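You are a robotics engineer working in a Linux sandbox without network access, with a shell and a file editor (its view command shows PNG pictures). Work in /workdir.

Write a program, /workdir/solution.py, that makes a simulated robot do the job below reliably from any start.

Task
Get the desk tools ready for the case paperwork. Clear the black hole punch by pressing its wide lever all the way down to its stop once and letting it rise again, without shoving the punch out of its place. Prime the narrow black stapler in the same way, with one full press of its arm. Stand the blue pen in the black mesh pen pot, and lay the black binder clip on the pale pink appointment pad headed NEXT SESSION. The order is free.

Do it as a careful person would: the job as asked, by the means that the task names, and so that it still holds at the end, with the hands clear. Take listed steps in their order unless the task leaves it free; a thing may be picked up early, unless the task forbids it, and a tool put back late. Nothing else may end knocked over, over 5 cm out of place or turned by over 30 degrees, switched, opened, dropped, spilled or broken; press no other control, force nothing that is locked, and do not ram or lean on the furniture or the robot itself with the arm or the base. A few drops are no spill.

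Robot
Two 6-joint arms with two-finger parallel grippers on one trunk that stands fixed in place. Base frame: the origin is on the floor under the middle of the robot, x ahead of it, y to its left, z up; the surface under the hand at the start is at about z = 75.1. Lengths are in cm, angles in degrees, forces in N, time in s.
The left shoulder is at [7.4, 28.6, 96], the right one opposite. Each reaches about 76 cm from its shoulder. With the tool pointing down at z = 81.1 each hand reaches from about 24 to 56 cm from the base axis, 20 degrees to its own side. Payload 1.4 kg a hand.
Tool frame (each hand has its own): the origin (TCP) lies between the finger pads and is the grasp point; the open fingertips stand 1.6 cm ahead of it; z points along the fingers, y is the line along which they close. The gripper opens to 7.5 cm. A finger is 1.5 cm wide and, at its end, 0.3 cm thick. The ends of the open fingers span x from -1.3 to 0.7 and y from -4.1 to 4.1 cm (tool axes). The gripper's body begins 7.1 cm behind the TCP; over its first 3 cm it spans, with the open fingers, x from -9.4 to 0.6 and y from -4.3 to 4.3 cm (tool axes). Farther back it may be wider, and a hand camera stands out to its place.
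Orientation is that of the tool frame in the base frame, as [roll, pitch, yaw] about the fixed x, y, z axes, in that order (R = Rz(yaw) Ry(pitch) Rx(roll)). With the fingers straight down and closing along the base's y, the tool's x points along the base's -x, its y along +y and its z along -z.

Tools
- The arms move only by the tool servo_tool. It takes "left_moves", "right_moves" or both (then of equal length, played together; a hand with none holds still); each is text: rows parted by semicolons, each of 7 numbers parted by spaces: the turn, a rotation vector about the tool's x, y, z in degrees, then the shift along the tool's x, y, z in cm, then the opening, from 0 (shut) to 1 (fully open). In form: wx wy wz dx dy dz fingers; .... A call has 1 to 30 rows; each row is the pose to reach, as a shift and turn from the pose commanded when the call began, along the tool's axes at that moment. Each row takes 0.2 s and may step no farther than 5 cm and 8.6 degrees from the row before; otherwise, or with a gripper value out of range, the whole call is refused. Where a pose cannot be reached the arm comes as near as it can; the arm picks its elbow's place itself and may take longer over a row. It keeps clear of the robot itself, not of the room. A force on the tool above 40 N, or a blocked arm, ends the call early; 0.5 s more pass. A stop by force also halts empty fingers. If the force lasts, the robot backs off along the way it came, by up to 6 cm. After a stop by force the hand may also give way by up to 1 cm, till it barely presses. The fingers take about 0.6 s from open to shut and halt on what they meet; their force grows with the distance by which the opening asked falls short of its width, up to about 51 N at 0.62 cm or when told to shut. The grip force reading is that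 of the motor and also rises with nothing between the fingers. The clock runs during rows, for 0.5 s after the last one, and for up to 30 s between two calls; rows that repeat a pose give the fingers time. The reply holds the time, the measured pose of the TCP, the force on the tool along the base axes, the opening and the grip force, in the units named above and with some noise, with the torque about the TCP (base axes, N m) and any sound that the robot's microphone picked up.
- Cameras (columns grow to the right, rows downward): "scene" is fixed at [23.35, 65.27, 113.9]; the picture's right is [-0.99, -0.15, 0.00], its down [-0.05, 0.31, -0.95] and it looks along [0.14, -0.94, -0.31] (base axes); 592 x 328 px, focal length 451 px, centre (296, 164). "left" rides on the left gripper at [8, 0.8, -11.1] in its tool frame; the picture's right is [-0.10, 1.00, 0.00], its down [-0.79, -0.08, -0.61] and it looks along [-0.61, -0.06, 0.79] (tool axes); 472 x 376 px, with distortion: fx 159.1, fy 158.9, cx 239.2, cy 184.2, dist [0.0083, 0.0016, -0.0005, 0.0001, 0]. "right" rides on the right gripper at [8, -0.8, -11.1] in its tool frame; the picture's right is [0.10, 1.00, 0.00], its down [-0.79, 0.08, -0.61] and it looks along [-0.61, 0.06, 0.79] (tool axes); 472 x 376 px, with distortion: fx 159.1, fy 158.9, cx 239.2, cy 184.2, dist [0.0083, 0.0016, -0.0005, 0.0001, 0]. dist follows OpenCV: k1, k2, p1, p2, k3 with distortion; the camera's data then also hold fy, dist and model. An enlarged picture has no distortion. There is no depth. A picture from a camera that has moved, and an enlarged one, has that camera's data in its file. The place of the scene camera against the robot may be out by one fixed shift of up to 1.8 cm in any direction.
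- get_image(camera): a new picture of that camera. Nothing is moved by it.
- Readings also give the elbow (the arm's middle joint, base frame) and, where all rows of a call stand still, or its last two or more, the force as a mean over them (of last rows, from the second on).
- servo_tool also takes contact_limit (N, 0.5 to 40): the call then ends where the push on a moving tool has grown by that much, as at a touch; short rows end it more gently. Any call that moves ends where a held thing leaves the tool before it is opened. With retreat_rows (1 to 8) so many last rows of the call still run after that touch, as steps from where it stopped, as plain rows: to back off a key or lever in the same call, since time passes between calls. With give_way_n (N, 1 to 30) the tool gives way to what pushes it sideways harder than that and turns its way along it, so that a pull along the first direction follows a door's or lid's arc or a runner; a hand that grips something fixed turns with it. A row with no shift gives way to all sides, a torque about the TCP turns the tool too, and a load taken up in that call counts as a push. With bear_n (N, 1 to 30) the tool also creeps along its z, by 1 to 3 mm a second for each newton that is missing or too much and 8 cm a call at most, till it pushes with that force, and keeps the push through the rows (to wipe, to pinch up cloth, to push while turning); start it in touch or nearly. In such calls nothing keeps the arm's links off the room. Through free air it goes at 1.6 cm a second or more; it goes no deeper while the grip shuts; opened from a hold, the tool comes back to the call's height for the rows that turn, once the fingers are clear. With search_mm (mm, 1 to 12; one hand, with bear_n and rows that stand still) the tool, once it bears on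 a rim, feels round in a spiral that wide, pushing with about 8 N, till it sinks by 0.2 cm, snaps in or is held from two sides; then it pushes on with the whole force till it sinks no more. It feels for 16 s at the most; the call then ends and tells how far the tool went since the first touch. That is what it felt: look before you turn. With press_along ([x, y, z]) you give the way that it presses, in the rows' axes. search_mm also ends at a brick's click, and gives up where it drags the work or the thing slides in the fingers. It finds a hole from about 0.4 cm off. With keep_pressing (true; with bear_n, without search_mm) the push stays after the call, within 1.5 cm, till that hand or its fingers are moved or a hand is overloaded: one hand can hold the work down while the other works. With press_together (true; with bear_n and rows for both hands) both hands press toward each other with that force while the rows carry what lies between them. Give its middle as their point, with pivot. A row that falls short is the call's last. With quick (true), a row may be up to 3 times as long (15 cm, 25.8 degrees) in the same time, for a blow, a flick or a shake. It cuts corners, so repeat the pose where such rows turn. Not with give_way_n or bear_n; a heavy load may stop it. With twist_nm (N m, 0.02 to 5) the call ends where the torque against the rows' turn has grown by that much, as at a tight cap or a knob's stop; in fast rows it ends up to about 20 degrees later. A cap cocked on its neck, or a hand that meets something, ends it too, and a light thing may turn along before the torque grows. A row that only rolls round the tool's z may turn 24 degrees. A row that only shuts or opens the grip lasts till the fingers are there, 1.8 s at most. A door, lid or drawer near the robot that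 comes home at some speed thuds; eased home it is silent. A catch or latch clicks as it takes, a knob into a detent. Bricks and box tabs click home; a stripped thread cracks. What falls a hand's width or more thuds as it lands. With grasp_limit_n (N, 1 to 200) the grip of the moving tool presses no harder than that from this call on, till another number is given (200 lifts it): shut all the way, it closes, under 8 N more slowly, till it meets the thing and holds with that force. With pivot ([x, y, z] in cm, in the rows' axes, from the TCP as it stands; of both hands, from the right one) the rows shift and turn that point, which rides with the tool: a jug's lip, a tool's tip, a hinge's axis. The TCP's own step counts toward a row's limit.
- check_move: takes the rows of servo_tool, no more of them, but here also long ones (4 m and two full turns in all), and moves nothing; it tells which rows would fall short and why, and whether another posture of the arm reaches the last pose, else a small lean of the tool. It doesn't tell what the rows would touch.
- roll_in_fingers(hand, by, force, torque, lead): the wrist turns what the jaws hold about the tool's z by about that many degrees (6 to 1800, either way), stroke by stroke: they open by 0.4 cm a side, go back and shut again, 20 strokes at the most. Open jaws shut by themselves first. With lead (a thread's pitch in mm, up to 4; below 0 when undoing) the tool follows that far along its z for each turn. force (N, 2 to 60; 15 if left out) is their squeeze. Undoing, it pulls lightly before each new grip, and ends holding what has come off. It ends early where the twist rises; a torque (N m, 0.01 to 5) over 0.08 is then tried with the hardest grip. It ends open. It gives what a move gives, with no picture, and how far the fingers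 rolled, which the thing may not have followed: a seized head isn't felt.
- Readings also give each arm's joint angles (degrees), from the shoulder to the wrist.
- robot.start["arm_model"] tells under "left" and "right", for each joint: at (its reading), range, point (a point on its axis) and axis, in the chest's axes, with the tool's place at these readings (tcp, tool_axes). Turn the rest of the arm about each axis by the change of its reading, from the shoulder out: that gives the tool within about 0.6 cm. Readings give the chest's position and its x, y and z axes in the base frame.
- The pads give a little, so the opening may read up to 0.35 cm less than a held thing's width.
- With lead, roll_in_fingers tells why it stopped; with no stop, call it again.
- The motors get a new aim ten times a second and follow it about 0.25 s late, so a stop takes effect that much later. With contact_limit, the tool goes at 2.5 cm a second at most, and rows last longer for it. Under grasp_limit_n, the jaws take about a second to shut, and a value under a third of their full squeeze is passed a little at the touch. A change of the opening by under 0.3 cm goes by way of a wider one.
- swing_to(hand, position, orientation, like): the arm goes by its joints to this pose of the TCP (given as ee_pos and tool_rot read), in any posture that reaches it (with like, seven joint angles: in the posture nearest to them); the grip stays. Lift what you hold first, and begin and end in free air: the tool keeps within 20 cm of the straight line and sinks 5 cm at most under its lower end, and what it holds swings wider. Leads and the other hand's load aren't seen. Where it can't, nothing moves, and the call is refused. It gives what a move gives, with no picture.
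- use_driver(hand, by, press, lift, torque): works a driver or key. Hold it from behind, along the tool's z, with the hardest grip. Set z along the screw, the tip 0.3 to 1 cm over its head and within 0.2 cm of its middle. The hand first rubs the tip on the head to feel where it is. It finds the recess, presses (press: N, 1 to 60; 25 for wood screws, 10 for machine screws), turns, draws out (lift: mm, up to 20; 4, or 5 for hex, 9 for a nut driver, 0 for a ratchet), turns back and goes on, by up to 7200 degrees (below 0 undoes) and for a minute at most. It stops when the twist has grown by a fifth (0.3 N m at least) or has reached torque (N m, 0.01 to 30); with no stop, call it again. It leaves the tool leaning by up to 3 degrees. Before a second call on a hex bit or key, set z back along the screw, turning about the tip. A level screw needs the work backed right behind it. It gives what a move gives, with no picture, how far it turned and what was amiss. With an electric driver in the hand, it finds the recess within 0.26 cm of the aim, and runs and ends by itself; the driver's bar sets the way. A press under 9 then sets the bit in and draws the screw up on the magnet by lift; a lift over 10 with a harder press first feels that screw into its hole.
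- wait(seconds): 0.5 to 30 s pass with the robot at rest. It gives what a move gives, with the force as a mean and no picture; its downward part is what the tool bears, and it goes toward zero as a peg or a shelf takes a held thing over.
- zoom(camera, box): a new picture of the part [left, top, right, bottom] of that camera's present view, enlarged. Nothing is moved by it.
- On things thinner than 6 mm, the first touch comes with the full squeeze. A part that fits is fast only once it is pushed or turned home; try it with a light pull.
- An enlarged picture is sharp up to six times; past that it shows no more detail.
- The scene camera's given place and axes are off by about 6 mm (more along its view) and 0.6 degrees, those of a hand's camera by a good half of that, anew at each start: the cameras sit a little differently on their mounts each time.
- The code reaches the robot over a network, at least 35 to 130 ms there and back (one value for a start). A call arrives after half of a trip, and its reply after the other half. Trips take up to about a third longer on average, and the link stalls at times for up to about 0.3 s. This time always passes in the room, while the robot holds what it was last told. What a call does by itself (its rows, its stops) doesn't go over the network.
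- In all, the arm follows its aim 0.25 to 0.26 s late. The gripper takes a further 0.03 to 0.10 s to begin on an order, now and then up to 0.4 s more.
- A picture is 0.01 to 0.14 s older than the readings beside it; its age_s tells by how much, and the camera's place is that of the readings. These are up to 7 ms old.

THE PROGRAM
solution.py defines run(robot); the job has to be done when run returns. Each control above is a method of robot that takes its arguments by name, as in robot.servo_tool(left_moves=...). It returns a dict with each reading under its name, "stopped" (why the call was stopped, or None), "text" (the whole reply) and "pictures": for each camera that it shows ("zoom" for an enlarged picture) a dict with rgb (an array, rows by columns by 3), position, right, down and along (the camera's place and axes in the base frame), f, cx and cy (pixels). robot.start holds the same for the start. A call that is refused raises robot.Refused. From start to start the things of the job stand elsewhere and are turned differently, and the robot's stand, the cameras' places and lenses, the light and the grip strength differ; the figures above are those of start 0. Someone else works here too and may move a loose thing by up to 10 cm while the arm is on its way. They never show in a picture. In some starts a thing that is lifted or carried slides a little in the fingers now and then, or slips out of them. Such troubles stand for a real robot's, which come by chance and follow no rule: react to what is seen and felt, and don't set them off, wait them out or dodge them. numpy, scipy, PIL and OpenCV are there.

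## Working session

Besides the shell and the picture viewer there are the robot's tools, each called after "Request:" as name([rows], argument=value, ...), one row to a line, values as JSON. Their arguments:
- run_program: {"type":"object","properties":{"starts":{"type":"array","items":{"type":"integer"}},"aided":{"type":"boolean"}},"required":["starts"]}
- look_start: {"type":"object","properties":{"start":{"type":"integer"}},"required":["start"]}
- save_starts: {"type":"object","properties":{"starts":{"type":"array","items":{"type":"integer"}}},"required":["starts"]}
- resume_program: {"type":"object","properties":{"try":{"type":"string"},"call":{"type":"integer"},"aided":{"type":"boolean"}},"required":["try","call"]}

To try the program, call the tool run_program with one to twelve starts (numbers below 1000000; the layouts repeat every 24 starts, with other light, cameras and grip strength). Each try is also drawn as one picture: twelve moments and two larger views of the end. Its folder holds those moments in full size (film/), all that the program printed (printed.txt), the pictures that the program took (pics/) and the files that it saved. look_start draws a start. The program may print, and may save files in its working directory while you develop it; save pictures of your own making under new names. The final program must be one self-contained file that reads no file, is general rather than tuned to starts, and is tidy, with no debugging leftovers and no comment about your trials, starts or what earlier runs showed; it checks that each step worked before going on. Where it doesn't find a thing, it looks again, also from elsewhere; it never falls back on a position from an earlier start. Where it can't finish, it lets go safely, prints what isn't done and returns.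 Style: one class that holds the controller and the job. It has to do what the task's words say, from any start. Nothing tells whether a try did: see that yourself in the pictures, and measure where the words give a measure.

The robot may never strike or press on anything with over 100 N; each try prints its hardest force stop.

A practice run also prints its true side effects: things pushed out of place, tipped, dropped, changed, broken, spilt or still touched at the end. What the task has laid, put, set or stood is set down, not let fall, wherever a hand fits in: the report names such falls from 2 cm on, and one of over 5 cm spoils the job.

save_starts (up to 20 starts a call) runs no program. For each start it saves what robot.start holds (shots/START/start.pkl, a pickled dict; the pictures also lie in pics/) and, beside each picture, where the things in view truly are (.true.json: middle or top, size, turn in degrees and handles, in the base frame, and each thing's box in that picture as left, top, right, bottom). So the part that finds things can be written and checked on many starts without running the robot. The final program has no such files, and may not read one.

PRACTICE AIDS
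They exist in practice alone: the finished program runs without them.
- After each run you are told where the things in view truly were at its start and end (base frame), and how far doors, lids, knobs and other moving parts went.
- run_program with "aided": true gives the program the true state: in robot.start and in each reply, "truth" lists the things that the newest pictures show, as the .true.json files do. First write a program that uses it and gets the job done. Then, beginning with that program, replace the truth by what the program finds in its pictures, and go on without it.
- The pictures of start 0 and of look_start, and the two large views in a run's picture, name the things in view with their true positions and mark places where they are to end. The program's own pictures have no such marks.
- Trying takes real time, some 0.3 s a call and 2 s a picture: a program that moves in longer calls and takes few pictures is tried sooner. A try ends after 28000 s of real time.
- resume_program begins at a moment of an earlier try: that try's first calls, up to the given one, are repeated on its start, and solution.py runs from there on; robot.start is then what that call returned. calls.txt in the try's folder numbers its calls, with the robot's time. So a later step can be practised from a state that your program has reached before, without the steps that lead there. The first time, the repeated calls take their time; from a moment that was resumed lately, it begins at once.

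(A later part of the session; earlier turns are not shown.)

```bash
cd /workdir; cat src/a_head.py src/b_core.py
```

```text
"""Press the hole punch and the stapler, lay the binder clip on the pad, stand the pen in its pot.

Things are found by fitting the outlines of simple solids to the pictures. Every fit feeds one
Kalman filter, which holds the places of the things together with the errors of the arms and the
cameras, so the hands are steered by where they truly are. Lengths are in cm, angles in degrees,
and a pose is a 4 x 4 matrix.
"""
from itertools import chain, islice, product
from types import SimpleNamespace

import cv2
import numpy as np
from scipy.spatial.transform import Rotation

DESK = 75.1
WORK_AREA = np.array([[12.0, -44.0], [82.0, 40.0]])
CELL = 0.5
SIDE = {"left": 1, "right": -1}
OTHER = {"left": "right", "right": "left"}
FULL_GAP, LOOK_GAP = 7.5, 5.0
TIP = 1.6

# The links of an arm, for its inverse kinematics, and the ranges of its six joints. The elbow
# is kept from stretching, where the force read from the motors means nothing.
ARM_BASE = np.array([6.0, 30.0, 96.0])
SHOULDER_OUT, UPPER_ARM, FOREARM, ELBOW_BEND, WRIST_LINK = 2.0, 26.4, 25.23, 13.77, 7.4
WRIST_IN_TOOL = np.array([-4.3, 0.0, -16.67])
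JOINT_RANGE = np.array([[-148, -88, 34, -88, 2, -118], [173, 118, 175, 88, 178, 118]])
BEAM = np.array([[-16.2, -42.0, 78.9], [16.2, 42.0, 86.0]])


def first(items):
    return items[0]


def turn(vector):
    """Rotation matrix of a rotation vector."""
    return cv2.Rodrigues(np.radians(np.asarray(vector, float)))[0]


def turn_vector(matrix):
    return Rotation.from_matrix(matrix[:3, :3]).as_rotvec(degrees=True)


def pose(position=(0, 0, 0), rotation=(0, 0, 0)):
    """Pose from a position and a rotation matrix or vector."""
    result = np.eye(4)
    result[:3, :3] = rotation if np.ndim(rotation) == 2 else turn(rotation)
    result[:3, 3] = position
    return result


def nudge(change):
    return pose(change[:3], change[3:])


def apply(frame, points):
    return np.asarray(points) @ frame[:3, :3].T + frame[:3, 3]


def raised(frame, height):
    return pose((0, 0, height)) @ frame


def lying(x, y, yaw, level=DESK):
    return pose((x, y, level), (0, 0, yaw))


def flattened(frame, level=DESK):
    return lying(frame[0, 3], frame[1, 3], bearing(frame[:3, 0]), level)


def bearing(vector):
    return np.degrees(np.arctan2(vector[1], vector[0]))


def tool_pose(point, heading, pitch, held_at=(0, 0, 0)):
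    """Fingers down with the camera behind them, leaning by pitch toward the heading, and the
    point held_at of the tool frame at the given point."""
    axes = turn((0, 0, heading)) @ turn((0, -pitch, 0)) @ np.diag([-1.0, 1.0, -1.0])
    return pose(np.asarray(point) - axes @ held_at, axes)


def gap_between(first, second):
    """Distance and angle between two poses."""
    step = np.linalg.inv(first) @ second
    return np.linalg.norm(step[:3, 3]), np.linalg.norm(turn_vector(step))


def straight(start, goal, step=1.0):
    """Poses along the straight way from start to goal, at most step cm and 3 * step degrees apart."""
    shift, spin = goal[:3, 3] - start[:3, 3], turn_vector(np.linalg.inv(start) @ goal)
    count = max(1, int(np.ceil(max(np.linalg.norm(shift), np.linalg.norm(spin) / 3) / step)))
    return [pose(start[:3, 3] + part * shift, start[:3, :3] @ turn(part * spin))
            for part in np.arange(1, count + 1) / count]


def slab(back, front, half_width, bottom, top, radius=0.0):
    """Corners of a box with rounded upright edges."""
    angles = np.radians([0, 45, 90] if radius else [0])
    return np.array([(x + way * radius * np.cos(a), side * (half_width - radius + radius * np.sin(a)), z)
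                     for x, way in ((back + radius, -1), (front - radius, 1))
                     for side, a, z in product((1, -1), angles, (bottom, top))])


def mirrored(*corners):
    """Corners of a solid that is symmetric about its x-z plane."""
    return np.array([(x, side * y, z) for x, y, z in corners for side in (1, -1)], float)


def drum(radius, bottom, top):
    angles = np.linspace(0, 2 * np.pi, 28, endpoint=False)
    return np.array([(radius * np.cos(a), radius * np.sin(a), z) for a in angles for z in (bottom, top)])


def rod(*sections):
    """Corners of a lying round rod from its (x, radius) sections."""
    angles = np.linspace(0, 2 * np.pi, 12, endpoint=False)
    return np.array([(x, r * np.cos(a), PEN_RADIUS + r * np.sin(a)) for x, r in sections for a in angles])


def leaning_pen(foot, rim, end):
    """Pose of a pen with one end at a point of the pot's floor, passing a point of its rim."""
    foot, rim = np.r_[foot, POT_FLOOR], np.r_[rim, POT_HEIGHT]
    up = (rim - foot) / np.linalg.norm(rim - foot)
    axes = turn((0, 0, bearing(up))) @ turn((0, -np.degrees(np.arcsin(up[2])), 0)) @ turn((0, 0, 180 * end))
    return pose(foot + PEN_HALF * up, axes) @ pose((0, 0, -PEN_RADIUS))


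def circle(radius, count):
    return [radius * turn((0, 0, angle))[:2, 0] for angle in np.arange(0, 360, 360 / count)]


def sample(image, pixels):
    """Values of an image at an array of pixel places with two leading axes; zero outside it."""
    pixels = pixels.astype(np.float32)
    return cv2.remap(image, pixels[..., 0], pixels[..., 1], cv2.INTER_LINEAR)


# Each thing stands on z = 0 of its own frame, with x toward its front. It is drawn in layers of
# convex solids: (channel, solids), where the channel tells how the layer differs from the desk.
PEN_RADIUS, PEN_HALF, BARREL = 0.5, 7.1, (-6.15, 1.85)
POT_RADIUS, POT_HEIGHT, POT_FLOOR = 4.0, 9.85, 0.4
PAD_HEIGHT = 0.9
LEVER = [(-3.35, 5.15, 3.65), (-0.75, 5.1, 5.9), (2.75, 5.1, 7.05), (4.75, 4.85, 7.4)]
SHAPES = {
    "punch": [("dark", [slab(-5.25, 5.25, 5.75, 0.25, 1.4, 0.95), slab(-4.3, -0.6, 5.1, 1.0, 3.6, 0.4)]
               + [mirrored(a, b, np.add(a, (0.15, 0, -0.55)), np.add(b, (0.15, 0, -0.55)))
                  for a, b in zip(LEVER, LEVER[1:])])],
    "stapler": [("dark", [slab(-7.5, 7.5, 1.9, 0.2, 0.6, 1.1), slab(-7.05, -4.5, 1.3, 0.6, 3.2, 0.2),
                          mirrored((-7.15, 1.35, 3.0), (-6.9, 1.1, 4.05), (-6.35, 1.75, 3.2), (-4.0, 1.25, 4.85),
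                                   (0, 1.35, 5.55), (0, 1.9, 4.35), (4.0, 1.3, 5.85), (6.0, 1.7, 4.95),
                                   (6.7, 0.8, 5.4), (6.75, 0.7, 4.35), (6.6, 0.95, 3.15), (-4.5, 1.1, 2.4))])],
    "pot": [("dark", [drum(POT_RADIUS, 0, POT_HEIGHT)]), ("dark", [drum(POT_RADIUS, 0, 0.8)])],
    "pad": [("pale", [slab(-6.35, 6.35, 4.15, PAD_HEIGHT - 0.1, PAD_HEIGHT)])],
    "pen": [("dark", [np.vstack([rod((-7.05, 0.22), (-6.0, 0.48), (5.3, 0.5), (7.0, 0.1)),
                                 mirrored((-7.05, 0.2, 0), (-6.0, 0.45, 0), (5.3, 0.45, 0), (7.0, 0.08, 0))])]),
            ("blue", [rod((BARREL[0], 0.45), (BARREL[1], 0.45))])],
    "clip": [("dark", [mirrored((-0.95, 1.6, 0), (-0.95, 1.6, 1.7), (0.1, 1.6, 1.7), (0.1, 1.6, 0),
                                (1.05, 1.6, 0.35), (1.05, 1.6, 1.0))])],
}
POT_RINGS = [drum(POT_RADIUS, POT_HEIGHT - 0.6, POT_HEIGHT), drum(POT_RADIUS, 0, 0.8)]
CLIP_WIRES = [mirrored((1.5, 0.8, 0.4), (1.5, 0.8, 1.1), (4.2, 0.6, 0.4), (4.2, 0.6, 1.1))]
FINGER = np.array([(0.65, 0, TIP), (-0.55, 0, TIP), (0.65, 0.22, TIP), (-0.55, 0.22, TIP),
                   (0.7, 0, -0.2), (-1.8, 0, -0.2), (0.7, 0.6, -0.2), (-1.8, 0.6, -0.2)])
FINGER_ROOT = np.array([(0.7, 0, -0.2), (-1.8, 0, -0.2), (0.7, 0.6, -0.2), (0.7, 0, -7.1), (0.7, 2.4, -7.1),
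                        (0.7, 2.4, -5.0), (-9.4, 0, -5.5), (-9.4, 1.8, -5.5)])
GRIPPER_BODY = [slab(-9.4, 0.2, 4.6, -10.5, -6.8), slab(-7.0, -2.0, 3.5, -18.0, -10.0)]

# For the search: the grid's step, the headings to try, and a point that lies inside the thing.
SEARCH = {"punch": (1.0, np.arange(-180, 180, 12), (0, 0, 1.5)),
          "stapler": (0.8, np.arange(-180, 180, 9), (-2, 0, 4)),
          "pot": (0.8, np.zeros(1), (0, 0, 0.4)),
          "pad": (1.0, np.arange(-90, 90, 10), (0, 0, PAD_HEIGHT)),
          "pen": (0.5, np.arange(-180, 180, 6), (-1, 0, PEN_RADIUS)),
          "clip": (0.5, np.arange(-180, 180, 20), (0, 0, 0.8))}
EDGE_CONTRAST = {"dark": 0.14, "pale": 0.07, "blue": 0.14}
SHAPE_SLACK = {"punch": 0.08, "stapler": 0.08, "pot": 0.07, "pad": 0.13, "pen": 0.11, "clip": 0.11,
               "left": 0.03, "right": 0.03}
ANYWHERE_ON_DESK = np.array([5.0, 5.0, 0.0, 0.0, 0.0, 30.0])
ARM_PLAY = np.array([0.2, 0.2, 0.2, 0.45, 0.45, 0.45])
LEAST_SUPPORT = {"punch": 0.7, "stapler": 0.7, "pot": 0.6, "pad": 0.75, "pen": 0.65, "clip": 0.7}
SURE_SUPPORT = {"punch": 0.8, "stapler": 0.8, "pot": 0.75, "pad": 0.88, "pen": 0.7, "clip": 0.8}
FIT_SPREAD = np.array([2.0, 2.0, 0.8, 2.5, 2.5, 20.0])
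SURPRISE = 30.0
MOVED_RADIUS = 13.0

# Boxes around the things, and spheres (x, y, z, radius) around a finger and the rest of the hand.
EXTENT = {"punch": [(-5.25, -5.75, 0), (5.25, 5.75, 7.4)], "stapler": [(-7.5, -1.9, 0), (7.5, 1.9, 5.9)],
          "pot": [(-POT_RADIUS, -POT_RADIUS, 0), (POT_RADIUS, POT_RADIUS, POT_HEIGHT)],
          "pad": [(-6.35, -4.5, 0), (6.35, 4.5, PAD_HEIGHT)], "pen": [(-PEN_HALF, -0.6, 0), (PEN_HALF, 0.6, 1.0)],
          "clip": [(-1.1, -1.6, 0), (4.2, 1.6, 1.7)]}
EXTENT = {name: np.array(box, float) for name, box in EXTENT.items()}
BOXES = {name: box[None] for name, box in {**EXTENT, "beam": BEAM}.items()}
BOXES["punch"] = np.array([[(-5.25, -5.75, 0), (5.25, 5.75, 1.4)], [(-4.3, -5.15, 0), (-0.7, 5.15, 5.9)],
                           [(-0.7, -5.15, 0), (4.9, 5.15, 7.4)]])
FINGER_EDGES = np.array([[(0.6, 0.15, 1.5), (-0.5, 0.15, 1.5)], [(0.6, 0.5, -0.2), (-1.7, 0.5, -0.2)],
                         [(0.6, 2.3, -5.0), (-9.3, 1.7, -5.5)], [(0.6, 2.3, -7.0), (-9.3, 1.7, -7.0)]])
FINGER_SPHERES = np.array([(*point, 0.1) for edge in [FINGER_EDGES[0], *np.linspace(*FINGER_EDGES[1:3], 5), FINGER_EDGES[3]]
                           for point in np.linspace(*edge, 2 + int(np.ptp(edge[:, 0]) / 2))])
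HAND_SPHERES = np.array([(x, y, -8.5, 1.4) for x in np.linspace(-8.1, -0.7, 5) for y in (-3, -1, 1, 3)]
                        + [(2.5, 0, -12.0, 1.2), (5.0, 0, -12.0, 1.2), (8.3, 0.5, -11.7, 1.8), (8.3, -0.5, -11.7, 1.8),
                           (-4.3, 0, -12.5, 4.0), (-4.3, 0, -17.0, 5.0), (-4.3, 0, -23.0, 6.0)])
BEAM_BERTH = 5.0
UNKNOWN_HEIGHT = 5.0
SPINE = {"pen": np.linspace((-PEN_HALF, 0, PEN_RADIUS), (PEN_HALF, 0, PEN_RADIUS), 9),
         "clip": mirrored((-0.5, 1.0, 0.5), (0.5, 1.0, 0.5), (3.7, 0.3, 0.8))}
SPINE_RADIUS = 0.5
VIEW_ANGLE = 17.0

# Levers: hinge, place to press and full turn. Holds on the loose things: the width in the grip,
# the opening to come with, the height of the fingertips over the desk, how far the hand may go
# on to make sure of that height, and how it may lean to the side.
LEVERS = {"stapler": (np.array([-5.85, 0, 2.4]), np.array([4.0, 0, 5.8]), 9.0),
          "punch": (np.array([-2.9, 0, 3.4]), np.array([3.5, 0, 7.15]), 16.0)}
HOME = {"clip": "pad", "pen": "pot"}
BY_BODY = SimpleNamespace(width=3.2, opening=4.8, height=0.3, further=0.1, leans=(0, -6, 6, -12, 12))
BY_WIRES = SimpleNamespace(width=1.3, opening=2.9, height=0.0, further=0.5, leans=(0, -8, 8, -16, 16))
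BY_BARREL = SimpleNamespace(width=1.0, opening=2.8, height=0.0, further=0.5, leans=(0, -9, 9, -18, 18, -27, 27))
HOVER, LIFT_OFF = 8.0, 1.5
GRIP_FORCE = 25.0
LEAST_PRESS, MOST_PRESS, STRAY_PRESS = 10.0, 32.0, 12.0
AWKWARD = 5.0
LOOKOUTS = [(44, 4), (44, -14), (28, -4), (58, -20), (58, 12), (42, 22), (28, -22)]
PENS_IN_POT = np.array([leaning_pen(foot, rim, end) for foot in circle(3.3, 16) + circle(1.7, 8) + [(0, 0)]
                        for rim in circle(3.2, 24) for end in (0, 1)])
JOBS = {"stapler": "priming the stapler", "punch": "clearing the hole punch",
        "clip": "laying the binder clip on the pad", "pen": "standing the pen in the pot"}


class DeskJob:
    """Controller of the two arms and the cameras, and the job done with them."""

    def __init__(self, robot):
        self.robot = robot
        self.reading = robot.start
        self.model = robot.start["arm_model"]
        self.read_pose = {}
        self.take_reading(robot.start)
        self.mount = {hand: np.linalg.inv(self.read_pose[hand]) @ self.camera_reading(robot.start["pictures"][hand])
                      for hand in SIDE}
        self.opening = {hand: 1.0 for hand in SIDE}
        self.things = {name: SimpleNamespace(anchor=None, hand=None, lying=True, last_place=None, direct=False,
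                                             planned_grip=None, taken_at=None)
                       for name in SHAPES}
        self.final_grasps = {name: list(self.grasps(name, True)) for name in HOME}
        self.pressed = set()
        self.aim, self.failed = None, []
        self.desk_tint = {}
        cells = np.stack(np.meshgrid(*[np.arange(a, b, CELL) for a, b in WORK_AREA.T], indexing="ij"), -1)
        self.cells = np.dstack([cells, np.full(cells.shape[:2], DESK)])
        self.bare = np.zeros(cells.shape[:2])

        spreads = {("mount", "scene"): [1.3] * 3 + [0.7] * 3}
        for hand in SIDE:
            spreads["arm", hand] = [0.8, 1.0, 1.2, 1.5, 2.0, 2.0] + [0.7] * 3
            spreads["play", hand] = ARM_PLAY
            spreads["mount", hand] = [0.3] * 3 + [0.35] * 3
        spreads.update({name: ANYWHERE_ON_DESK for name in SHAPES})
        ends = np.cumsum([len(spread) for spread in spreads.values()])
        self.slot = {key: np.arange(end - len(spread), end) for (key, spread), end in zip(spreads.items(), ends)}
        self.state = np.zeros(ends[-1])
        self.cover = np.diag(np.concatenate(list(spreads.values())) ** 2)

    # ---------------------------------------------------------------- arms

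    def take_reading(self, reply):
        self.reading = reply
        for hand in SIDE:
            axes = Rotation.from_euler("xyz", reply[f"{hand}_tool_rot"], degrees=True).as_matrix()
            self.read_pose[hand] = pose(reply[f"{hand}_ee_pos"], axes)

    def joints(self, hand):
        return np.delete(self.reading[f"{hand}_joint angles"], 2)

    def gap(self, hand):
        return self.reading[f"{hand}_finger_gap"]

    def push(self, hand):
        """Force with which a tool presses down."""
        return self.reading[f"{hand}_ft_force"][2]

    def forward(self, hand, joints):
        """Pose of the tool at these joint angles, and its change per degree of each joint."""
        model = self.model[hand]
        chain, hinges = pose((0, 0, ARM_BASE[2])), []
        for angle, index in zip(joints, (0, 1, 3, 4, 5, 6)):
            point, axis = np.array(model["point"][index]), np.array(model["axis"][index])
            hinges.append((apply(chain, point), chain[:3, :3] @ axis))
            spin = turn(axis * (angle - model["at"][index]))
            chain = chain @ pose(point - spin @ point, spin)
        tool = chain @ pose(model["tcp"], np.transpose(model["tool_axes"]))
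        points, axes = map(np.array, zip(*hinges))
        return tool, np.hstack([np.radians(np.cross(axes, tool[:3, 3] - points)), axes]).T

    @staticmethod
    def inverse(hand, tool):
        """Joint angles for a pose of the tool."""
        side = SIDE[hand]
        wrist = apply(tool, WRIST_IN_TOOL) - ARM_BASE * (1, side, 1)
        out = np.array([wrist[0], wrist[1], 0]) / np.hypot(wrist[0], wrist[1])
        across = np.array([-out[1], out[0], 0])
        fingers = tool[:3, 2]
        link = fingers - across * (fingers @ across)
        link /= np.linalg.norm(link)
        hinge = wrist - WRIST_LINK * link
        far, high = hinge @ out - SHOULDER_OUT, hinge[2]
        cosine = (far ** 2 + high ** 2 - UPPER_ARM ** 2 - FOREARM ** 2) / (2 * UPPER_ARM * FOREARM)
        bend = np.arccos(np.clip(cosine, -1, 1))
        shoulder = bearing((high, far)) - bearing((UPPER_ARM + FOREARM * np.cos(bend), FOREARM * np.sin(bend)))
        elbow = np.degrees(bend) + ELBOW_BEND
        pitch = (bearing((link[2], link @ out)) - shoulder - elbow + 180) % 360 - 180
        unrolled = link[2] * out - (link @ out) * np.array([0, 0, 1])
        return np.array([-side * bearing(out), shoulder, elbow, pitch,
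                         90 + side * np.degrees(np.arcsin(fingers @ across)),
                         side * bearing((unrolled @ tool[:3, 0], unrolled @ tool[:3, 1]))])

    def joint_margin(self, hand, tool):
        """How far the joints stay from the ends of their ranges when the tool truly has this pose."""
        offsets = self.state[self.slot["arm", hand]]
        joints = self.inverse(hand, pose(-offsets[6:]) @ tool) - offsets[:6]
        return min((joints - JOINT_RANGE[0]).min(), (JOINT_RANGE[1] - joints).min())

    def arm_error(self, hand, jacobian, state):
        """Shift and turn from where the tool is read to where it truly is."""
        offsets = state[self.slot["arm", hand]]
        return jacobian @ offsets[:6] + np.r_[offsets[6:], 0, 0, 0] + state[self.slot["play", hand]]

    def tool(self, hand, state=None, jacobian=None):
        """True pose of a tool."""
        if jacobian is None:
            jacobian = self.forward(hand, self.joints(hand))[1]
        error = self.arm_error(hand, jacobian, self.state if state is None else state)
        read = self.read_pose[hand]
        return pose(read[:3, 3] + error[:3], turn(error[3:]) @ read[:3, :3])

    def as_read(self, hand, tool):
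        """What the readings show when the tool truly has this pose."""
        error = self.arm_error(hand, self.forward(hand, self.inverse(hand, tool))[1], self.state)
        return pose(tool[:3, 3] - error[:3], turn(-error[3:]) @ tool[:3, :3])

    # ---------------------------------------------------------------- the filter

    def frame(self, name, state=None, tools=None):
        """Pose of a thing, on the desk or in a hand; the name of a hand stands for its fingers."""
        state = self.state if state is None else state
        hand = name if name in SIDE else self.things[name].hand
        tool = hand and (tools[hand] if tools else self.tool(hand, state))
        if name in SIDE:
            return tool
        change, anchor = nudge(state[self.slot[name]]), self.things[name].anchor
        return tool @ change @ anchor if hand else anchor @ change

    def put(self, name, frame, hand=None, spread=ANYWHERE_ON_DESK):
        """Forget where a thing was and take it to be about here."""
        thing, slot = self.things[name], self.slot[name]
        thing.hand, thing.lying = hand, hand is None and frame[2, 2] > 0.999
        thing.anchor = np.linalg.inv(self.tool(hand)) @ frame if hand else frame
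        self.state[slot] = 0
        self.cover[slot, :] = self.cover[:, slot] = 0
        self.cover[slot, slot] = np.square(spread)

    def loosen_play(self, hand, distance):
        """The play in the joints is drawn anew as the arm moves."""
        slot, kept = self.slot["play", hand], np.exp(-distance / 25)
        self.state[slot] *= kept
        self.cover[slot, :] *= kept
        self.cover[:, slot] *= kept
        self.cover[slot, slot] += (1 - kept ** 2) * ARM_PLAY ** 2

    def placed(self, view, state, names):
        """Poses of the camera and of the named things for a state of the filter."""
        tools = {hand: self.tool(hand, state, view.jacobian[hand]) for hand in SIDE}
        carrier = tools[view.camera] @ self.mount[view.camera] if view.camera in SIDE else view.read_pose
        return (carrier @ nudge(state[self.slot["mount", view.camera]]),
                {name: self.frame(name, state, tools) for name in names})

    def solve(self, view, edges, state):
        """Best state for the edges of some things, its covariance, and how unlikely it is."""
        hands = {view.camera} | {self.things[name].hand for name in edges if name not in SIDE}
        keys = [(kind, hand) for hand in hands & set(SIDE) for kind in ("arm", "play")]
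        keys += [("mount", view.camera)] + [name for name in edges if name not in SIDE]
        free = np.concatenate([self.slot[key] for key in keys])
        free = free[self.cover[free, free] > 0]

        def misses(trial):
            camera, frames = self.placed(view, trial, edges)
            return np.concatenate([((self.project(view, camera, apply(frames[name], edge.points)) - edge.pixels)
                                    * edge.normals).sum(1) for name, edge in edges.items()])

        slack = np.concatenate([edge.slack for edge in edges.values()])
        share = np.concatenate([np.full(len(edge.slack), min(1, 15 / len(edge.slack))) for edge in edges.values()])
        miss, unit = misses(state), np.eye(len(state))
        slope = np.zeros((len(miss), len(state)))
        for index in free:
            slope[:, index] = (misses(state + 0.01 * unit[index]) - miss) / 0.01
        miss, left = miss + slope @ (self.state - state), miss
        for softness in (4, 2, 1, 1):
            weight = share / (slack ** 2 + (left / softness) ** 2)
            cover = np.linalg.solve(unit + self.cover @ (slope.T * weight) @ slope, self.cover)
            pull = -slope.T @ (weight * miss)
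            change = cover @ pull
            left = miss + slope @ change
        surprise = change @ (pull - slope.T @ (weight * (slope @ change)))
        return self.state + change, (cover + cover.T) / 2, surprise if np.median(abs(left) / slack) < 2 else np.inf
```

```bash
cd /workdir; cat src/c_vision.py
```

```text
    # ---------------------------------------------------------------- pictures

    @staticmethod
    def camera_reading(picture):
        axes = np.array([picture["right"], picture["down"], picture["along"]], float).T
        return pose(picture["position"], Rotation.from_matrix(axes).as_matrix())

    @staticmethod
    def project(view, camera, points):
        local = (points - camera[:3, 3]) @ camera[:3, :3]
        flat = local[..., :2] / np.maximum(local[..., 2:], 0.5)
        square = np.minimum((flat ** 2).sum(-1, keepdims=True), 6)
        return flat * (1 + view.lens[0] * square + view.lens[1] * square ** 2) * view.focal + view.centre

    def optics(self, camera, picture):
        return SimpleNamespace(
            camera=camera, read_pose=self.camera_reading(picture), size=np.array(picture["rgb"].shape[1::-1]),
            focal=np.array([picture["f"], picture.get("fy", picture["f"])]), lens=picture.get("dist", (0, 0)),
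            centre=np.array([picture["cx"], picture["cy"]]) - 0.5,
            jacobian={hand: self.forward(hand, self.joints(hand))[1] for hand in SIDE})

    def silhouette(self, view, camera, frame, solids, grow=0):
        mask = np.zeros(view.size[::-1], np.uint8)
        for solid in solids:
            corners = apply(frame, solid)
            if ((corners - camera[:3, 3]) @ camera[:3, 2]).max() > 1:
                pixels = np.clip(self.project(view, camera, corners), -5000, 5000)
                cv2.fillConvexPoly(mask, cv2.convexHull(pixels.round().astype(np.int32)), 1)
        return cv2.dilate(mask, np.ones((2 * grow + 1,) * 2, np.uint8)) > 0

    def fingers(self, hand, *solids):
        return [(solid + (0, self.gap(hand) / 2, 0)) * (1, side, 1) for solid in solids for side in (1, -1)]

    def layers(self, name):
        if name in SIDE:
            return [("dark", self.fingers(name, FINGER))]
        if name == "pot":
            return [("dark", POT_RINGS)]
        return SHAPES[name][-1:] if self.things[name].hand else SHAPES[name]

    def develop(self, camera, picture):
        """A picture with its optics, its channels and the part that no gripper hides."""
        view = self.optics(camera, picture)
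        if camera in SIDE:
            self.read_pose[camera] = view.read_pose @ np.linalg.inv(self.mount[camera])
        eye, tools = self.placed(view, self.state, SIDE)
        view.open = np.ones(view.size[::-1], bool)
        for hand, tool in tools.items():
            grow = int(view.focal[0] * (0.03 if hand == camera else 0.04))
            view.open &= ~self.silhouette(view, eye, tool, self.fingers(hand, FINGER, FINGER_ROOT) + GRIPPER_BODY, grow)
        view.colour = cv2.GaussianBlur(picture["rgb"].astype(np.float32), (0, 0), 0.8) + 6
        view.grey = view.colour[..., :2].mean(2)
        smooth = cv2.GaussianBlur(view.colour, (0, 0), 1.0)
        tint = smooth[..., ::2] / smooth[..., :2].mean(2, keepdims=True)
        spots = self.project(view, eye, self.cells)
        seen = sample(view.open.astype(np.float32), spots) > 0.99
        if camera not in self.desk_tint:
            tints, greys = sample(tint, spots)[seen], sample(view.grey, spots)[seen]
            tints = tints[greys > 0.8 * np.median(greys)]
            self.desk_tint[camera] = np.median(tints[tints[:, 1] < np.percentile(tints[:, 1], 60)], axis=0)
        view.tint = tint - self.desk_tint[camera]
        wood = view.open & (abs(view.tint) < (0.06, 0.09)).all(2)
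        view.level = np.percentile(view.grey[wood], 70) if wood.any() else view.grey.mean()
        view.wood = cv2.morphologyEx((wood & (view.grey > 0.4 * view.level)).astype(np.uint8), cv2.MORPH_OPEN,
                                     np.ones((3, 3), np.uint8))
        bluer = view.colour[..., 2] - float(self.desk_tint[camera][1]) * view.grey
        view.channel = {"dark": -view.grey, "pale": bluer * np.clip(view.grey / view.level, 0.65, 1),
                        "blue": view.colour[..., 2] - float(self.desk_tint[camera][1] + 0.2) * view.grey}
        return view

    def outline(self, view, camera, frame, solids, spacing):
        """Points along the joint outline of some solids, in their own frame, and its normals."""
        hulls = []
        for solid in solids:
            pixels = self.project(view, camera, apply(frame, solid)).astype(np.float32)
            order = cv2.convexHull(pixels, returnPoints=False)[:, 0]
            order = np.append(order, order[0])
            sides = np.diff(pixels[order], axis=0)
            lengths = np.hypot(*sides.T) + 1e-6
            hulls.append((solid[order], pixels[order], sides[:, ::-1] * (1, -1) / lengths[:, None], lengths))
        spacing = max(spacing, sum(hull[3].sum() for hull in hulls) / 600)
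        points, normals = [], []
        for corners, pixels, outward, lengths in hulls:
            marks = np.r_[0, np.cumsum(lengths)]
            along = np.arange(spacing / 2, marks[-1], spacing)
            side = np.searchsorted(marks, along, "right") - 1
            part = ((along - marks[side]) / lengths[side])[:, None]
            beyond = pixels[side] * (1 - part) + pixels[side + 1] * part + 1.5 * outward[side]
            outer = np.ones(len(along), bool)
            for _, other, other_outward, _ in hulls:
                outer &= (beyond @ other_outward.T - (other[:-1] * other_outward).sum(1)).max(1) > 0
            points.append((corners[side] * (1 - part) + corners[side + 1] * part)[outer])
            normals.append(outward[side][outer])
        return np.concatenate(points), np.concatenate(normals)

    def visible(self, view, name):
        """Where in a picture the outline of a thing can show: not at a gripper or another thing."""
        known = [other for other in SHAPES if other not in (name, "pad") and self.things[other].anchor is not None]
        eye, frames = self.placed(view, self.state, known + list(SIDE))
        if name in SIDE:
            roots = self.fingers(name, FINGER_ROOT)
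            return (~self.silhouette(view, eye, frames[name], roots, int(view.focal[0] * 0.02))).astype(np.float32)
        mask = view.open.copy()
        if not (name and self.things[name].hand):
            for other in known:
                mask &= ~self.silhouette(view, eye, frames[other], SHAPES[other][0][1], 1)
        return mask.astype(np.float32)

    def edges(self, view, name, camera, frame, visible, reach):
        """The edges in a picture within reach (cm) of a thing's outline, and how well they fit it."""
        depth = (frame[:3, 3] - camera[:3, 3]) @ camera[:3, 2]
        if depth < 5:
            return None
        scale = view.focal[0] / depth
        reach = np.ceil(max(2.5, reach * scale))
        offsets, width = np.arange(-reach - 1.5, reach + 1.6, 0.5), 6
        found, shown, total, supports = [], 0, 0, []
        for kind, solids in self.layers(name):
            points, normals = self.outline(view, camera, frame, solids, 2.5)
            if not len(points):
                return None
            pixels = self.project(view, camera, apply(frame, points))
            seen = sample(visible, pixels[:, None] + np.array([-2, 0, 3])[:, None] * normals[:, None]).min(1) > 0.99
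            across = pixels[:, None] + offsets[:, None] * normals[:, None]
            profile, light = sample(view.channel[kind], across), sample(view.grey, across)
            rise = (profile[:, :-width] - profile[:, width:]) / np.maximum(
                np.maximum(light[:, :-width], light[:, width:]), 0.5 * light.max(1, keepdims=True) + 1)
            inside = sample(visible, across) > 0.99
            rise *= inside[:, :-width] & inside[:, width:]
            places = offsets[width // 2:-width // 2]
            sharp = (profile[:, :-width] - profile[:, width:]) * (rise > EDGE_CONTRAST[kind])
            best = np.clip((sharp * (1 - 0.5 * (places / reach) ** 2)).argmax(1), 1, len(places) - 2)
            before, peak, after = (sharp[np.arange(len(best)), best + step] for step in (-1, 0, 1))
            shift = places[best] + 0.25 * np.clip((before - after) / np.minimum(before - 2 * peak + after, -1e-3), -1, 1)
            slack = np.hypot(0.7, scale * SHAPE_SLACK[name])
            good = seen & (peak > 0)
            found.append((points[good], normals[good], (pixels + shift[:, None] * normals)[good],
                          np.full(good.sum(), slack)))
            supports.append((good & (abs(shift) < 1.7 * slack)).sum() / max(seen.sum(), 1))
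            shown, total = shown + seen.sum(), total + len(seen)
        points, normals, pixels, slack = map(np.concatenate, zip(*found))
        if len(points) < 8:
            return None
        return SimpleNamespace(points=points, normals=normals, pixels=pixels, slack=slack, frame=frame,
                               support=min(supports), shown=shown / total)

    def refine(self, view, name, camera, frame, visible, reaches=(0.8, 0.6, 0.4, 0.3)):
        """Slide and turn a lying thing until its outline sits on the edges of the picture. A little
        lift and tilt stand in for the camera's error; the pose returned lies flat again."""
        change = np.zeros(6)
        for reach in reaches:
            edge = self.edges(view, name, camera, frame @ nudge(change), visible, reach)
            if edge is None:
                return None
            miss, *moved = [((self.project(view, camera, apply(frame @ nudge(change + step), edge.points)) - edge.pixels)
                             * edge.normals).sum(1) for step in np.vstack([np.zeros(6), 0.01 * np.eye(6)])]
            slope, step = (np.transpose(moved) - miss[:, None]) / 0.01, np.zeros(6)
            for softness in (3, 1.5, 1):
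                weight = min(1, 30 / len(miss)) / (edge.slack ** 2 + ((miss + slope @ step) / softness) ** 2)
                step = -np.linalg.solve((slope.T * weight) @ slope + np.diag(FIT_SPREAD ** -2),
                                        slope.T @ (weight * miss) + change / FIT_SPREAD ** 2)
            change = np.clip(change + step, -2.5 * FIT_SPREAD, 2.5 * FIT_SPREAD)
        edge = self.edges(view, name, camera, frame @ nudge(change), visible, 0.3)
        if edge:
            ray = edge.frame[:3, 3] - camera[:3, 3]
            place = camera[:3, 3] + ray * (DESK - camera[2, 3]) / ray[2]
            if name in HOME and self.margin_on_pad([place]) > 0:
                place += ray * PAD_HEIGHT / ray[2]
            edge.floating, edge.frame = edge.frame, pose(place, (0, 0, bearing(edge.frame[:3, 0])))
        return edge

    def candidates(self, view, name, camera, visible, near=None, radius=None, angle=180):
        """Poses at which a picture shows something like a thing, the best first: anywhere, or
        within a radius and an angle of a pose."""
        step, headings, core = SEARCH[name]
        level, (low, high) = DESK, WORK_AREA
        if near is not None:
            level, low, high = near[2, 3], near[:2, 3] - radius, near[:2, 3] + radius
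            headings = bearing(near[:3, 0]) + headings[abs(headings) <= angle]
        grid = np.array(list(product(np.arange(low[0], high[0], step), np.arange(low[1], high[1], step), [level])))
        pixels = self.project(view, camera, grid + (0, 0, core[2]))[None]
        kind = SHAPES[name][-1][0]
        value, light = sample(view.channel[kind], pixels)[0], sample(view.grey, pixels)[0]
        likely = light < 0.8 * view.level if kind == "dark" else value > 0.1 * light
        likely &= (sample(visible, pixels)[0] > 0.99) & ((grid - camera[:3, 3]) @ camera[:3, 2] > 5)
        if near is None and view.wood.any():
            desk = cv2.fillConvexPoly(np.zeros_like(view.grey), cv2.convexHull(cv2.findNonZero(view.wood)), 1)
            likely &= sample(desk, pixels)[0] > 0
        seeds, hits = grid[likely], []
        tiles = np.floor(seeds[:, :2] / 10)
        for tile in np.unique(tiles, axis=0):
            spots = seeds[(tiles == tile).all(1)]
            middle = spots.mean(0)
            scale = view.focal[0] / ((middle - camera[:3, 3]) @ camera[:3, 2])
            for heading in headings:
                frame = pose(middle, (0, 0, heading)) @ pose((-core[0], 0, 0))
                scores = []
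                for kind, solids in SHAPES[name]:
                    points, normals = self.outline(view, camera, frame, solids, max(2.0, 0.9 * step * scale))
                    pixels = self.project(view, camera, apply(frame, points) + (spots - middle)[:, None])
                    inner, outer = (pixels + way * max(1.5, 0.7 * step * scale) * normals for way in (-1, 1))
                    seen = np.minimum(sample(visible, inner), sample(visible, outer))
                    rise = ((sample(view.channel[kind], inner) - sample(view.channel[kind], outer))
                            / np.maximum(sample(view.grey, inner), sample(view.grey, outer)).clip(1))
                    votes = np.clip(rise / (3 * EDGE_CONTRAST[kind]), -0.3, 1) * seen
                    scores.append(votes.sum(1) / np.maximum(seen.sum(1), 0.7 * len(points) + 1))
                scores = np.mean(scores, axis=0)
                hits += [(scores[index], pose(spots[index] - middle) @ frame) for index in np.argsort(-scores)[:2]]
        chosen = []
        for score, frame in sorted(hits, key=lambda hit: -hit[0])[:200]:
            close = [other for other in chosen if np.linalg.norm(other[:3, 3] - frame[:3, 3]) < 3]
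            if score > 0.3 and len(close) < 3 and all(other[:3, 0] @ frame[:3, 0] < 0.8 for other in close):
                chosen.append(frame)
        return chosen[:9]

    def looks_right(self, view, name, camera, frame, visible):
        """Whether the colours within and around an outline are those of the thing."""
        within = self.silhouette(view, camera, frame, SHAPES[name][-1][1]) & view.open
        band = max(4, int(view.focal[0] / np.linalg.norm(frame[:3, 3] - camera[:3, 3])))
        around = self.silhouette(view, camera, frame, SHAPES[name][0][1], 2 + band) & (visible > 0)
        around &= ~self.silhouette(view, camera, frame, SHAPES[name][0][1], 2)
        if not within.any() or not around.any():
            return False
        red, blue = (view.tint[within] / self.desk_tint[view.camera] + 1).T
        light = np.median(view.grey[within]) / max(np.percentile(view.grey[around], 60), 1)
        if name == "pad":
            return light > 0.8 and 1.1 < np.median(blue) < 1.48 and 0.9 < np.median(red) < 1.08
        if name == "pen":
            return np.median(blue) > 1.2 and np.percentile(view.tint[around][:, 1], 40) < 0.1
        black = light < 0.75 and np.median(blue) > 0.97 and np.percentile(blue, 85) < 1.5
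        if name == "clip":
            shaded_wood = (abs(view.tint) < (0.075, 0.11)).all(2) & (view.grey > 1.3 * np.median(view.grey[within]))
            ground = (shaded_wood | (view.grey > 0.75 * view.level))[around].mean()
            return (black and (ground > 0.7 or self.margin_on_pad([frame[:3, 3]]) > -1)
                    and (band < 8 or self.wires(view, camera, frame, band) > 0.12))
        return black

    def wires(self, view, camera, frame, scale):
        """How much of the place of the clip's handles is filled by thin lines."""
        place = self.silhouette(view, camera, frame, CLIP_WIRES)
        shown = place & view.open & ~self.silhouette(view, camera, frame, SHAPES["clip"][0][1], 2)
        ground = cv2.medianBlur(view.grey.clip(0, 255).astype(np.uint8), scale // 2 * 2 + 1)
        return ((abs(view.grey - ground) > 0.14 * ground + 3) & shown).sum() / max(shown.sum(), 0.5 * place.sum(), 1)

    def has_room(self, name, frame):
        """Whether no other upright thing is known to stand at a place."""
        return all(self.box_distance(other, apply(np.linalg.inv(self.frame(other)), frame[:3, 3])) > 0.5
                   for other in self.on_desk() if other not in (name, "pad", *HOME))

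    def recognise(self, view, name, *region):
        """Convincing fits of a lying thing to a picture, the best first. As the camera's height is
        unsure, the best one is also tried nearer and farther."""
        camera, visible = self.placed(view, self.state, ())[0], self.visible(view, name)

        def convincing(frames):
            fits = [self.refine(view, name, camera, frame, visible) for frame in frames]
            fits = [fit for fit in fits if fit and fit.shown > 0.65 and fit.support > LEAST_SUPPORT[name]
                    and self.has_room(name, fit.frame) and self.looks_right(view, name, camera, fit.floating, visible)]
            return sorted(fits, key=lambda fit: -fit.support * np.sqrt(fit.shown))

        found = convincing(self.candidates(view, name, camera, visible, *region))
        if not found:
            return []
        ray = camera[:3, 3] - found[0].frame[:3, 3]
        resized = convincing(pose(lift * ray / ray[2]) @ found[0].frame for lift in (-1.5, 1.5))
        return [fit for fit in resized[:1] if fit.support > found[0].support + 0.04] + found

    def follow(self, view, name, radius, may_move=False):
        """Edges of a known thing at its place or else within a radius of it. If it may have been
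        moved, a sure find that the errors of the arm cannot explain gives it a new place."""
        camera, frames = self.placed(view, self.state, [name])
        frame, visible = frames[name], self.visible(view, name)
        fits = [self.refine(view, name, camera, frame, visible, *reaches) for reaches in ((), [(0.35, 0.3, 0.3)])]
        fits = sorted((fit for fit in fits if fit and fit.shown > 0.4 and fit.support > LEAST_SUPPORT[name] - 0.1),
                      key=lambda fit: -fit.support)
        here = next((fit for fit in fits if self.solve(view, {name: fit}, self.state)[2] < SURPRISE), None)
        if here and here.support > LEAST_SUPPORT[name] + 0.05:
            return here
        for fit in self.recognise(view, name, frame, radius, 90)[:1]:
            if self.solve(view, {name: fit}, self.state)[2] < SURPRISE:
                return fit
            if may_move and fit.support > max(SURE_SUPPORT[name], here.support + 0.1 if here else 0):
                self.put(name, fit.frame)
                return fit
        return here

    def absorb(self, view, edges, support=0.5):
        """Update the filter with the edges found in a picture; returns the names that fit."""
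        state = self.state
        for reach in (0.5, 0.3):
            if edges:
                state = self.solve(view, edges, state)[0]
                camera, frames = self.placed(view, state, edges)
                edges = {name: self.edges(view, name, camera, frames[name], self.visible(view, name), reach)
                         for name in edges}
                edges = {name: edge for name, edge in edges.items() if edge}
        edges = {name: edge for name, edge in edges.items() if edge.support > support}
        if edges:
            self.state, self.cover, _ = self.solve(view, edges, state)
        return set(edges)

    def snap(self, camera, points=None):
        """A new picture, enlarged around the given points if there are any."""
        if points is None:
            return self.develop(camera, self.robot.get_image(camera=camera)["pictures"][camera])
        whole = self.optics(camera, self.robot.start["pictures"][camera])
        pixels = self.project(whole, self.placed(whole, self.state, ())[0], points)
        low, high = np.clip([pixels.min(0), pixels.max(0)], 0, whole.size)
        half = whole.size / 2 * np.clip(((high - low) / whole.size).max(), 0.25, 1)
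        middle = np.clip((low + high) / 2, half, whole.size - half)
        box = [int(edge) for edge in (*(middle - half), *(middle + half))]
        return self.develop(camera, self.robot.zoom(camera=camera, box=box)["pictures"]["zoom"])

    def bounds(self, name, margin, above=0):
        """Corners of a box around a thing."""
        low, high = EXTENT[name] + [[-margin, -margin, 0], [margin, margin, above]]
        return apply(self.frame(name), list(product(*zip(low, high))))

    def on_desk(self):
        return [name for name, thing in self.things.items() if thing.anchor is not None and thing.lying]

    def learn(self, view, wanted=(), radius=4):
        """Fit the known things to a picture and update the filter; returns the names of those seen."""
        fits = {name: self.follow(view, name, radius if name in wanted else 4, name in wanted) for name in self.on_desk()}
        return self.absorb(view, {name: fit for name, fit in fits.items() if fit})

    def look(self, camera, wanted=(), points=None):
        """Take a picture and learn from it. The wanted things are searched for if they are not
        where they were. Returns the names of the things seen."""
        view = self.snap(camera, points)
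        seen = self.learn(view, wanted, MOVED_RADIUS if points is None else 4)
        seen |= {name for name in wanted if self.things[name].anchor is None and self.discover(view, name)}
        if points is None and camera in SIDE and len(seen) > 1:
            self.map_bare_desk(view)
        return seen

    def discover(self, view, name):
        """Search a whole picture for a thing; a find counts once an enlarged picture bears it out."""
        tried = []
        for fit in self.recognise(view, name):
            if len(tried) == 3 or any(np.linalg.norm(fit.frame[:3, 3] - place) < 2 for place in tried):
                continue
            tried.append(fit.frame[:3, 3])
            self.put(name, fit.frame)
            close = self.snap(view.camera, self.bounds(name, 3))
            for sure in self.recognise(close, name, fit.frame, 1.5)[:1]:
                self.put(name, sure.frame)
                if (sure.support > SURE_SUPPORT[name] and self.solve(close, {name: sure}, self.state)[2] < SURPRISE
                        and self.absorb(close, {name: sure})):
                    return True
            self.things[name].anchor = None
        return False

    def look_closely(self, camera, name):
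        """Measure a thing anew in an enlarged picture; tells whether it is still about there."""
        self.put(name, self.frame(name), spread=(0.6, 0.6, 0, 0, 0, 6))
        return name in self.look(camera, [name], self.bounds(name, 3))

    def look_at_fingers(self, hand):
        """Find how the camera sits on its hand from where it sees the fingertips. That needs a
        light ground behind both of them."""
        tips = np.concatenate(self.fingers(hand, FINGER))
        view = self.snap(hand, apply(self.tool(hand), np.vstack([tips + (2, 1.5, 0), tips - (1, 1.5, 0)])))
        camera, frames = self.placed(view, self.state, [hand])
        edge = self.edges(view, hand, camera, frames[hand], self.visible(view, hand), 0.9)
        return bool(edge and self.absorb(view, {hand: edge}, 0.88))

    def barrel_votes(self, view, frames):
        """For each pose of the pen, the length (cm) of blue barrel that a picture shows there,
        less the length along which it shows none."""
        camera = self.placed(view, self.state, ())[0]
        marks = np.array([(x, 0, PEN_RADIUS, 1) for x in np.linspace(*BARREL, 17)])
        points = (frames @ marks.T).transpose(0, 2, 1)[..., :3]
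        pixels = self.project(view, camera, points)
        scale = view.focal[0] / np.maximum((points[:, 1:] - camera[:3, 3]) @ camera[:3, 2], 3)
        steps, middles = np.diff(pixels, axis=1), (pixels[:, 1:] + pixels[:, :-1]) / 2
        lengths = np.linalg.norm(steps, axis=2) + 1e-6
        across = steps[..., ::-1] * (1, -1) * (scale / lengths)[..., None]
        blue = cv2.GaussianBlur((view.tint[..., 1] > 0.75 * self.desk_tint[view.camera][1]).astype(np.float32),
                                (0, 0), 0.15 * np.median(scale))
        weight = lengths / scale * sample(view.open.astype(np.float32), middles)
        votes = []
        for offset in np.arange(-0.8, 0.81, 0.2):
            left, middle, right = (sample(blue, middles + (offset + side) * across) for side in (-1, 0, 1))
            votes.append(((np.minimum(2 * (middle - np.maximum(left, right)), 1) - 0.35) * weight).sum(1))
        return np.max(votes, axis=0)

    def map_bare_desk(self, view):
        """Note where a picture shows bare wood, and where something else."""
        camera = self.placed(view, self.state, ())[0]
        spots = self.project(view, camera, self.cells)
        rays = self.cells - camera[:3, 3]
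        seen = (sample(self.visible(view, None), spots) > 0.99) & (rays @ camera[:3, 2] > 5)
        weight = seen * (rays[..., 2] / np.linalg.norm(rays, axis=2)) ** 4
        self.bare += weight * np.where(sample(view.wood, spots) > 0, 1, -0.5)
```

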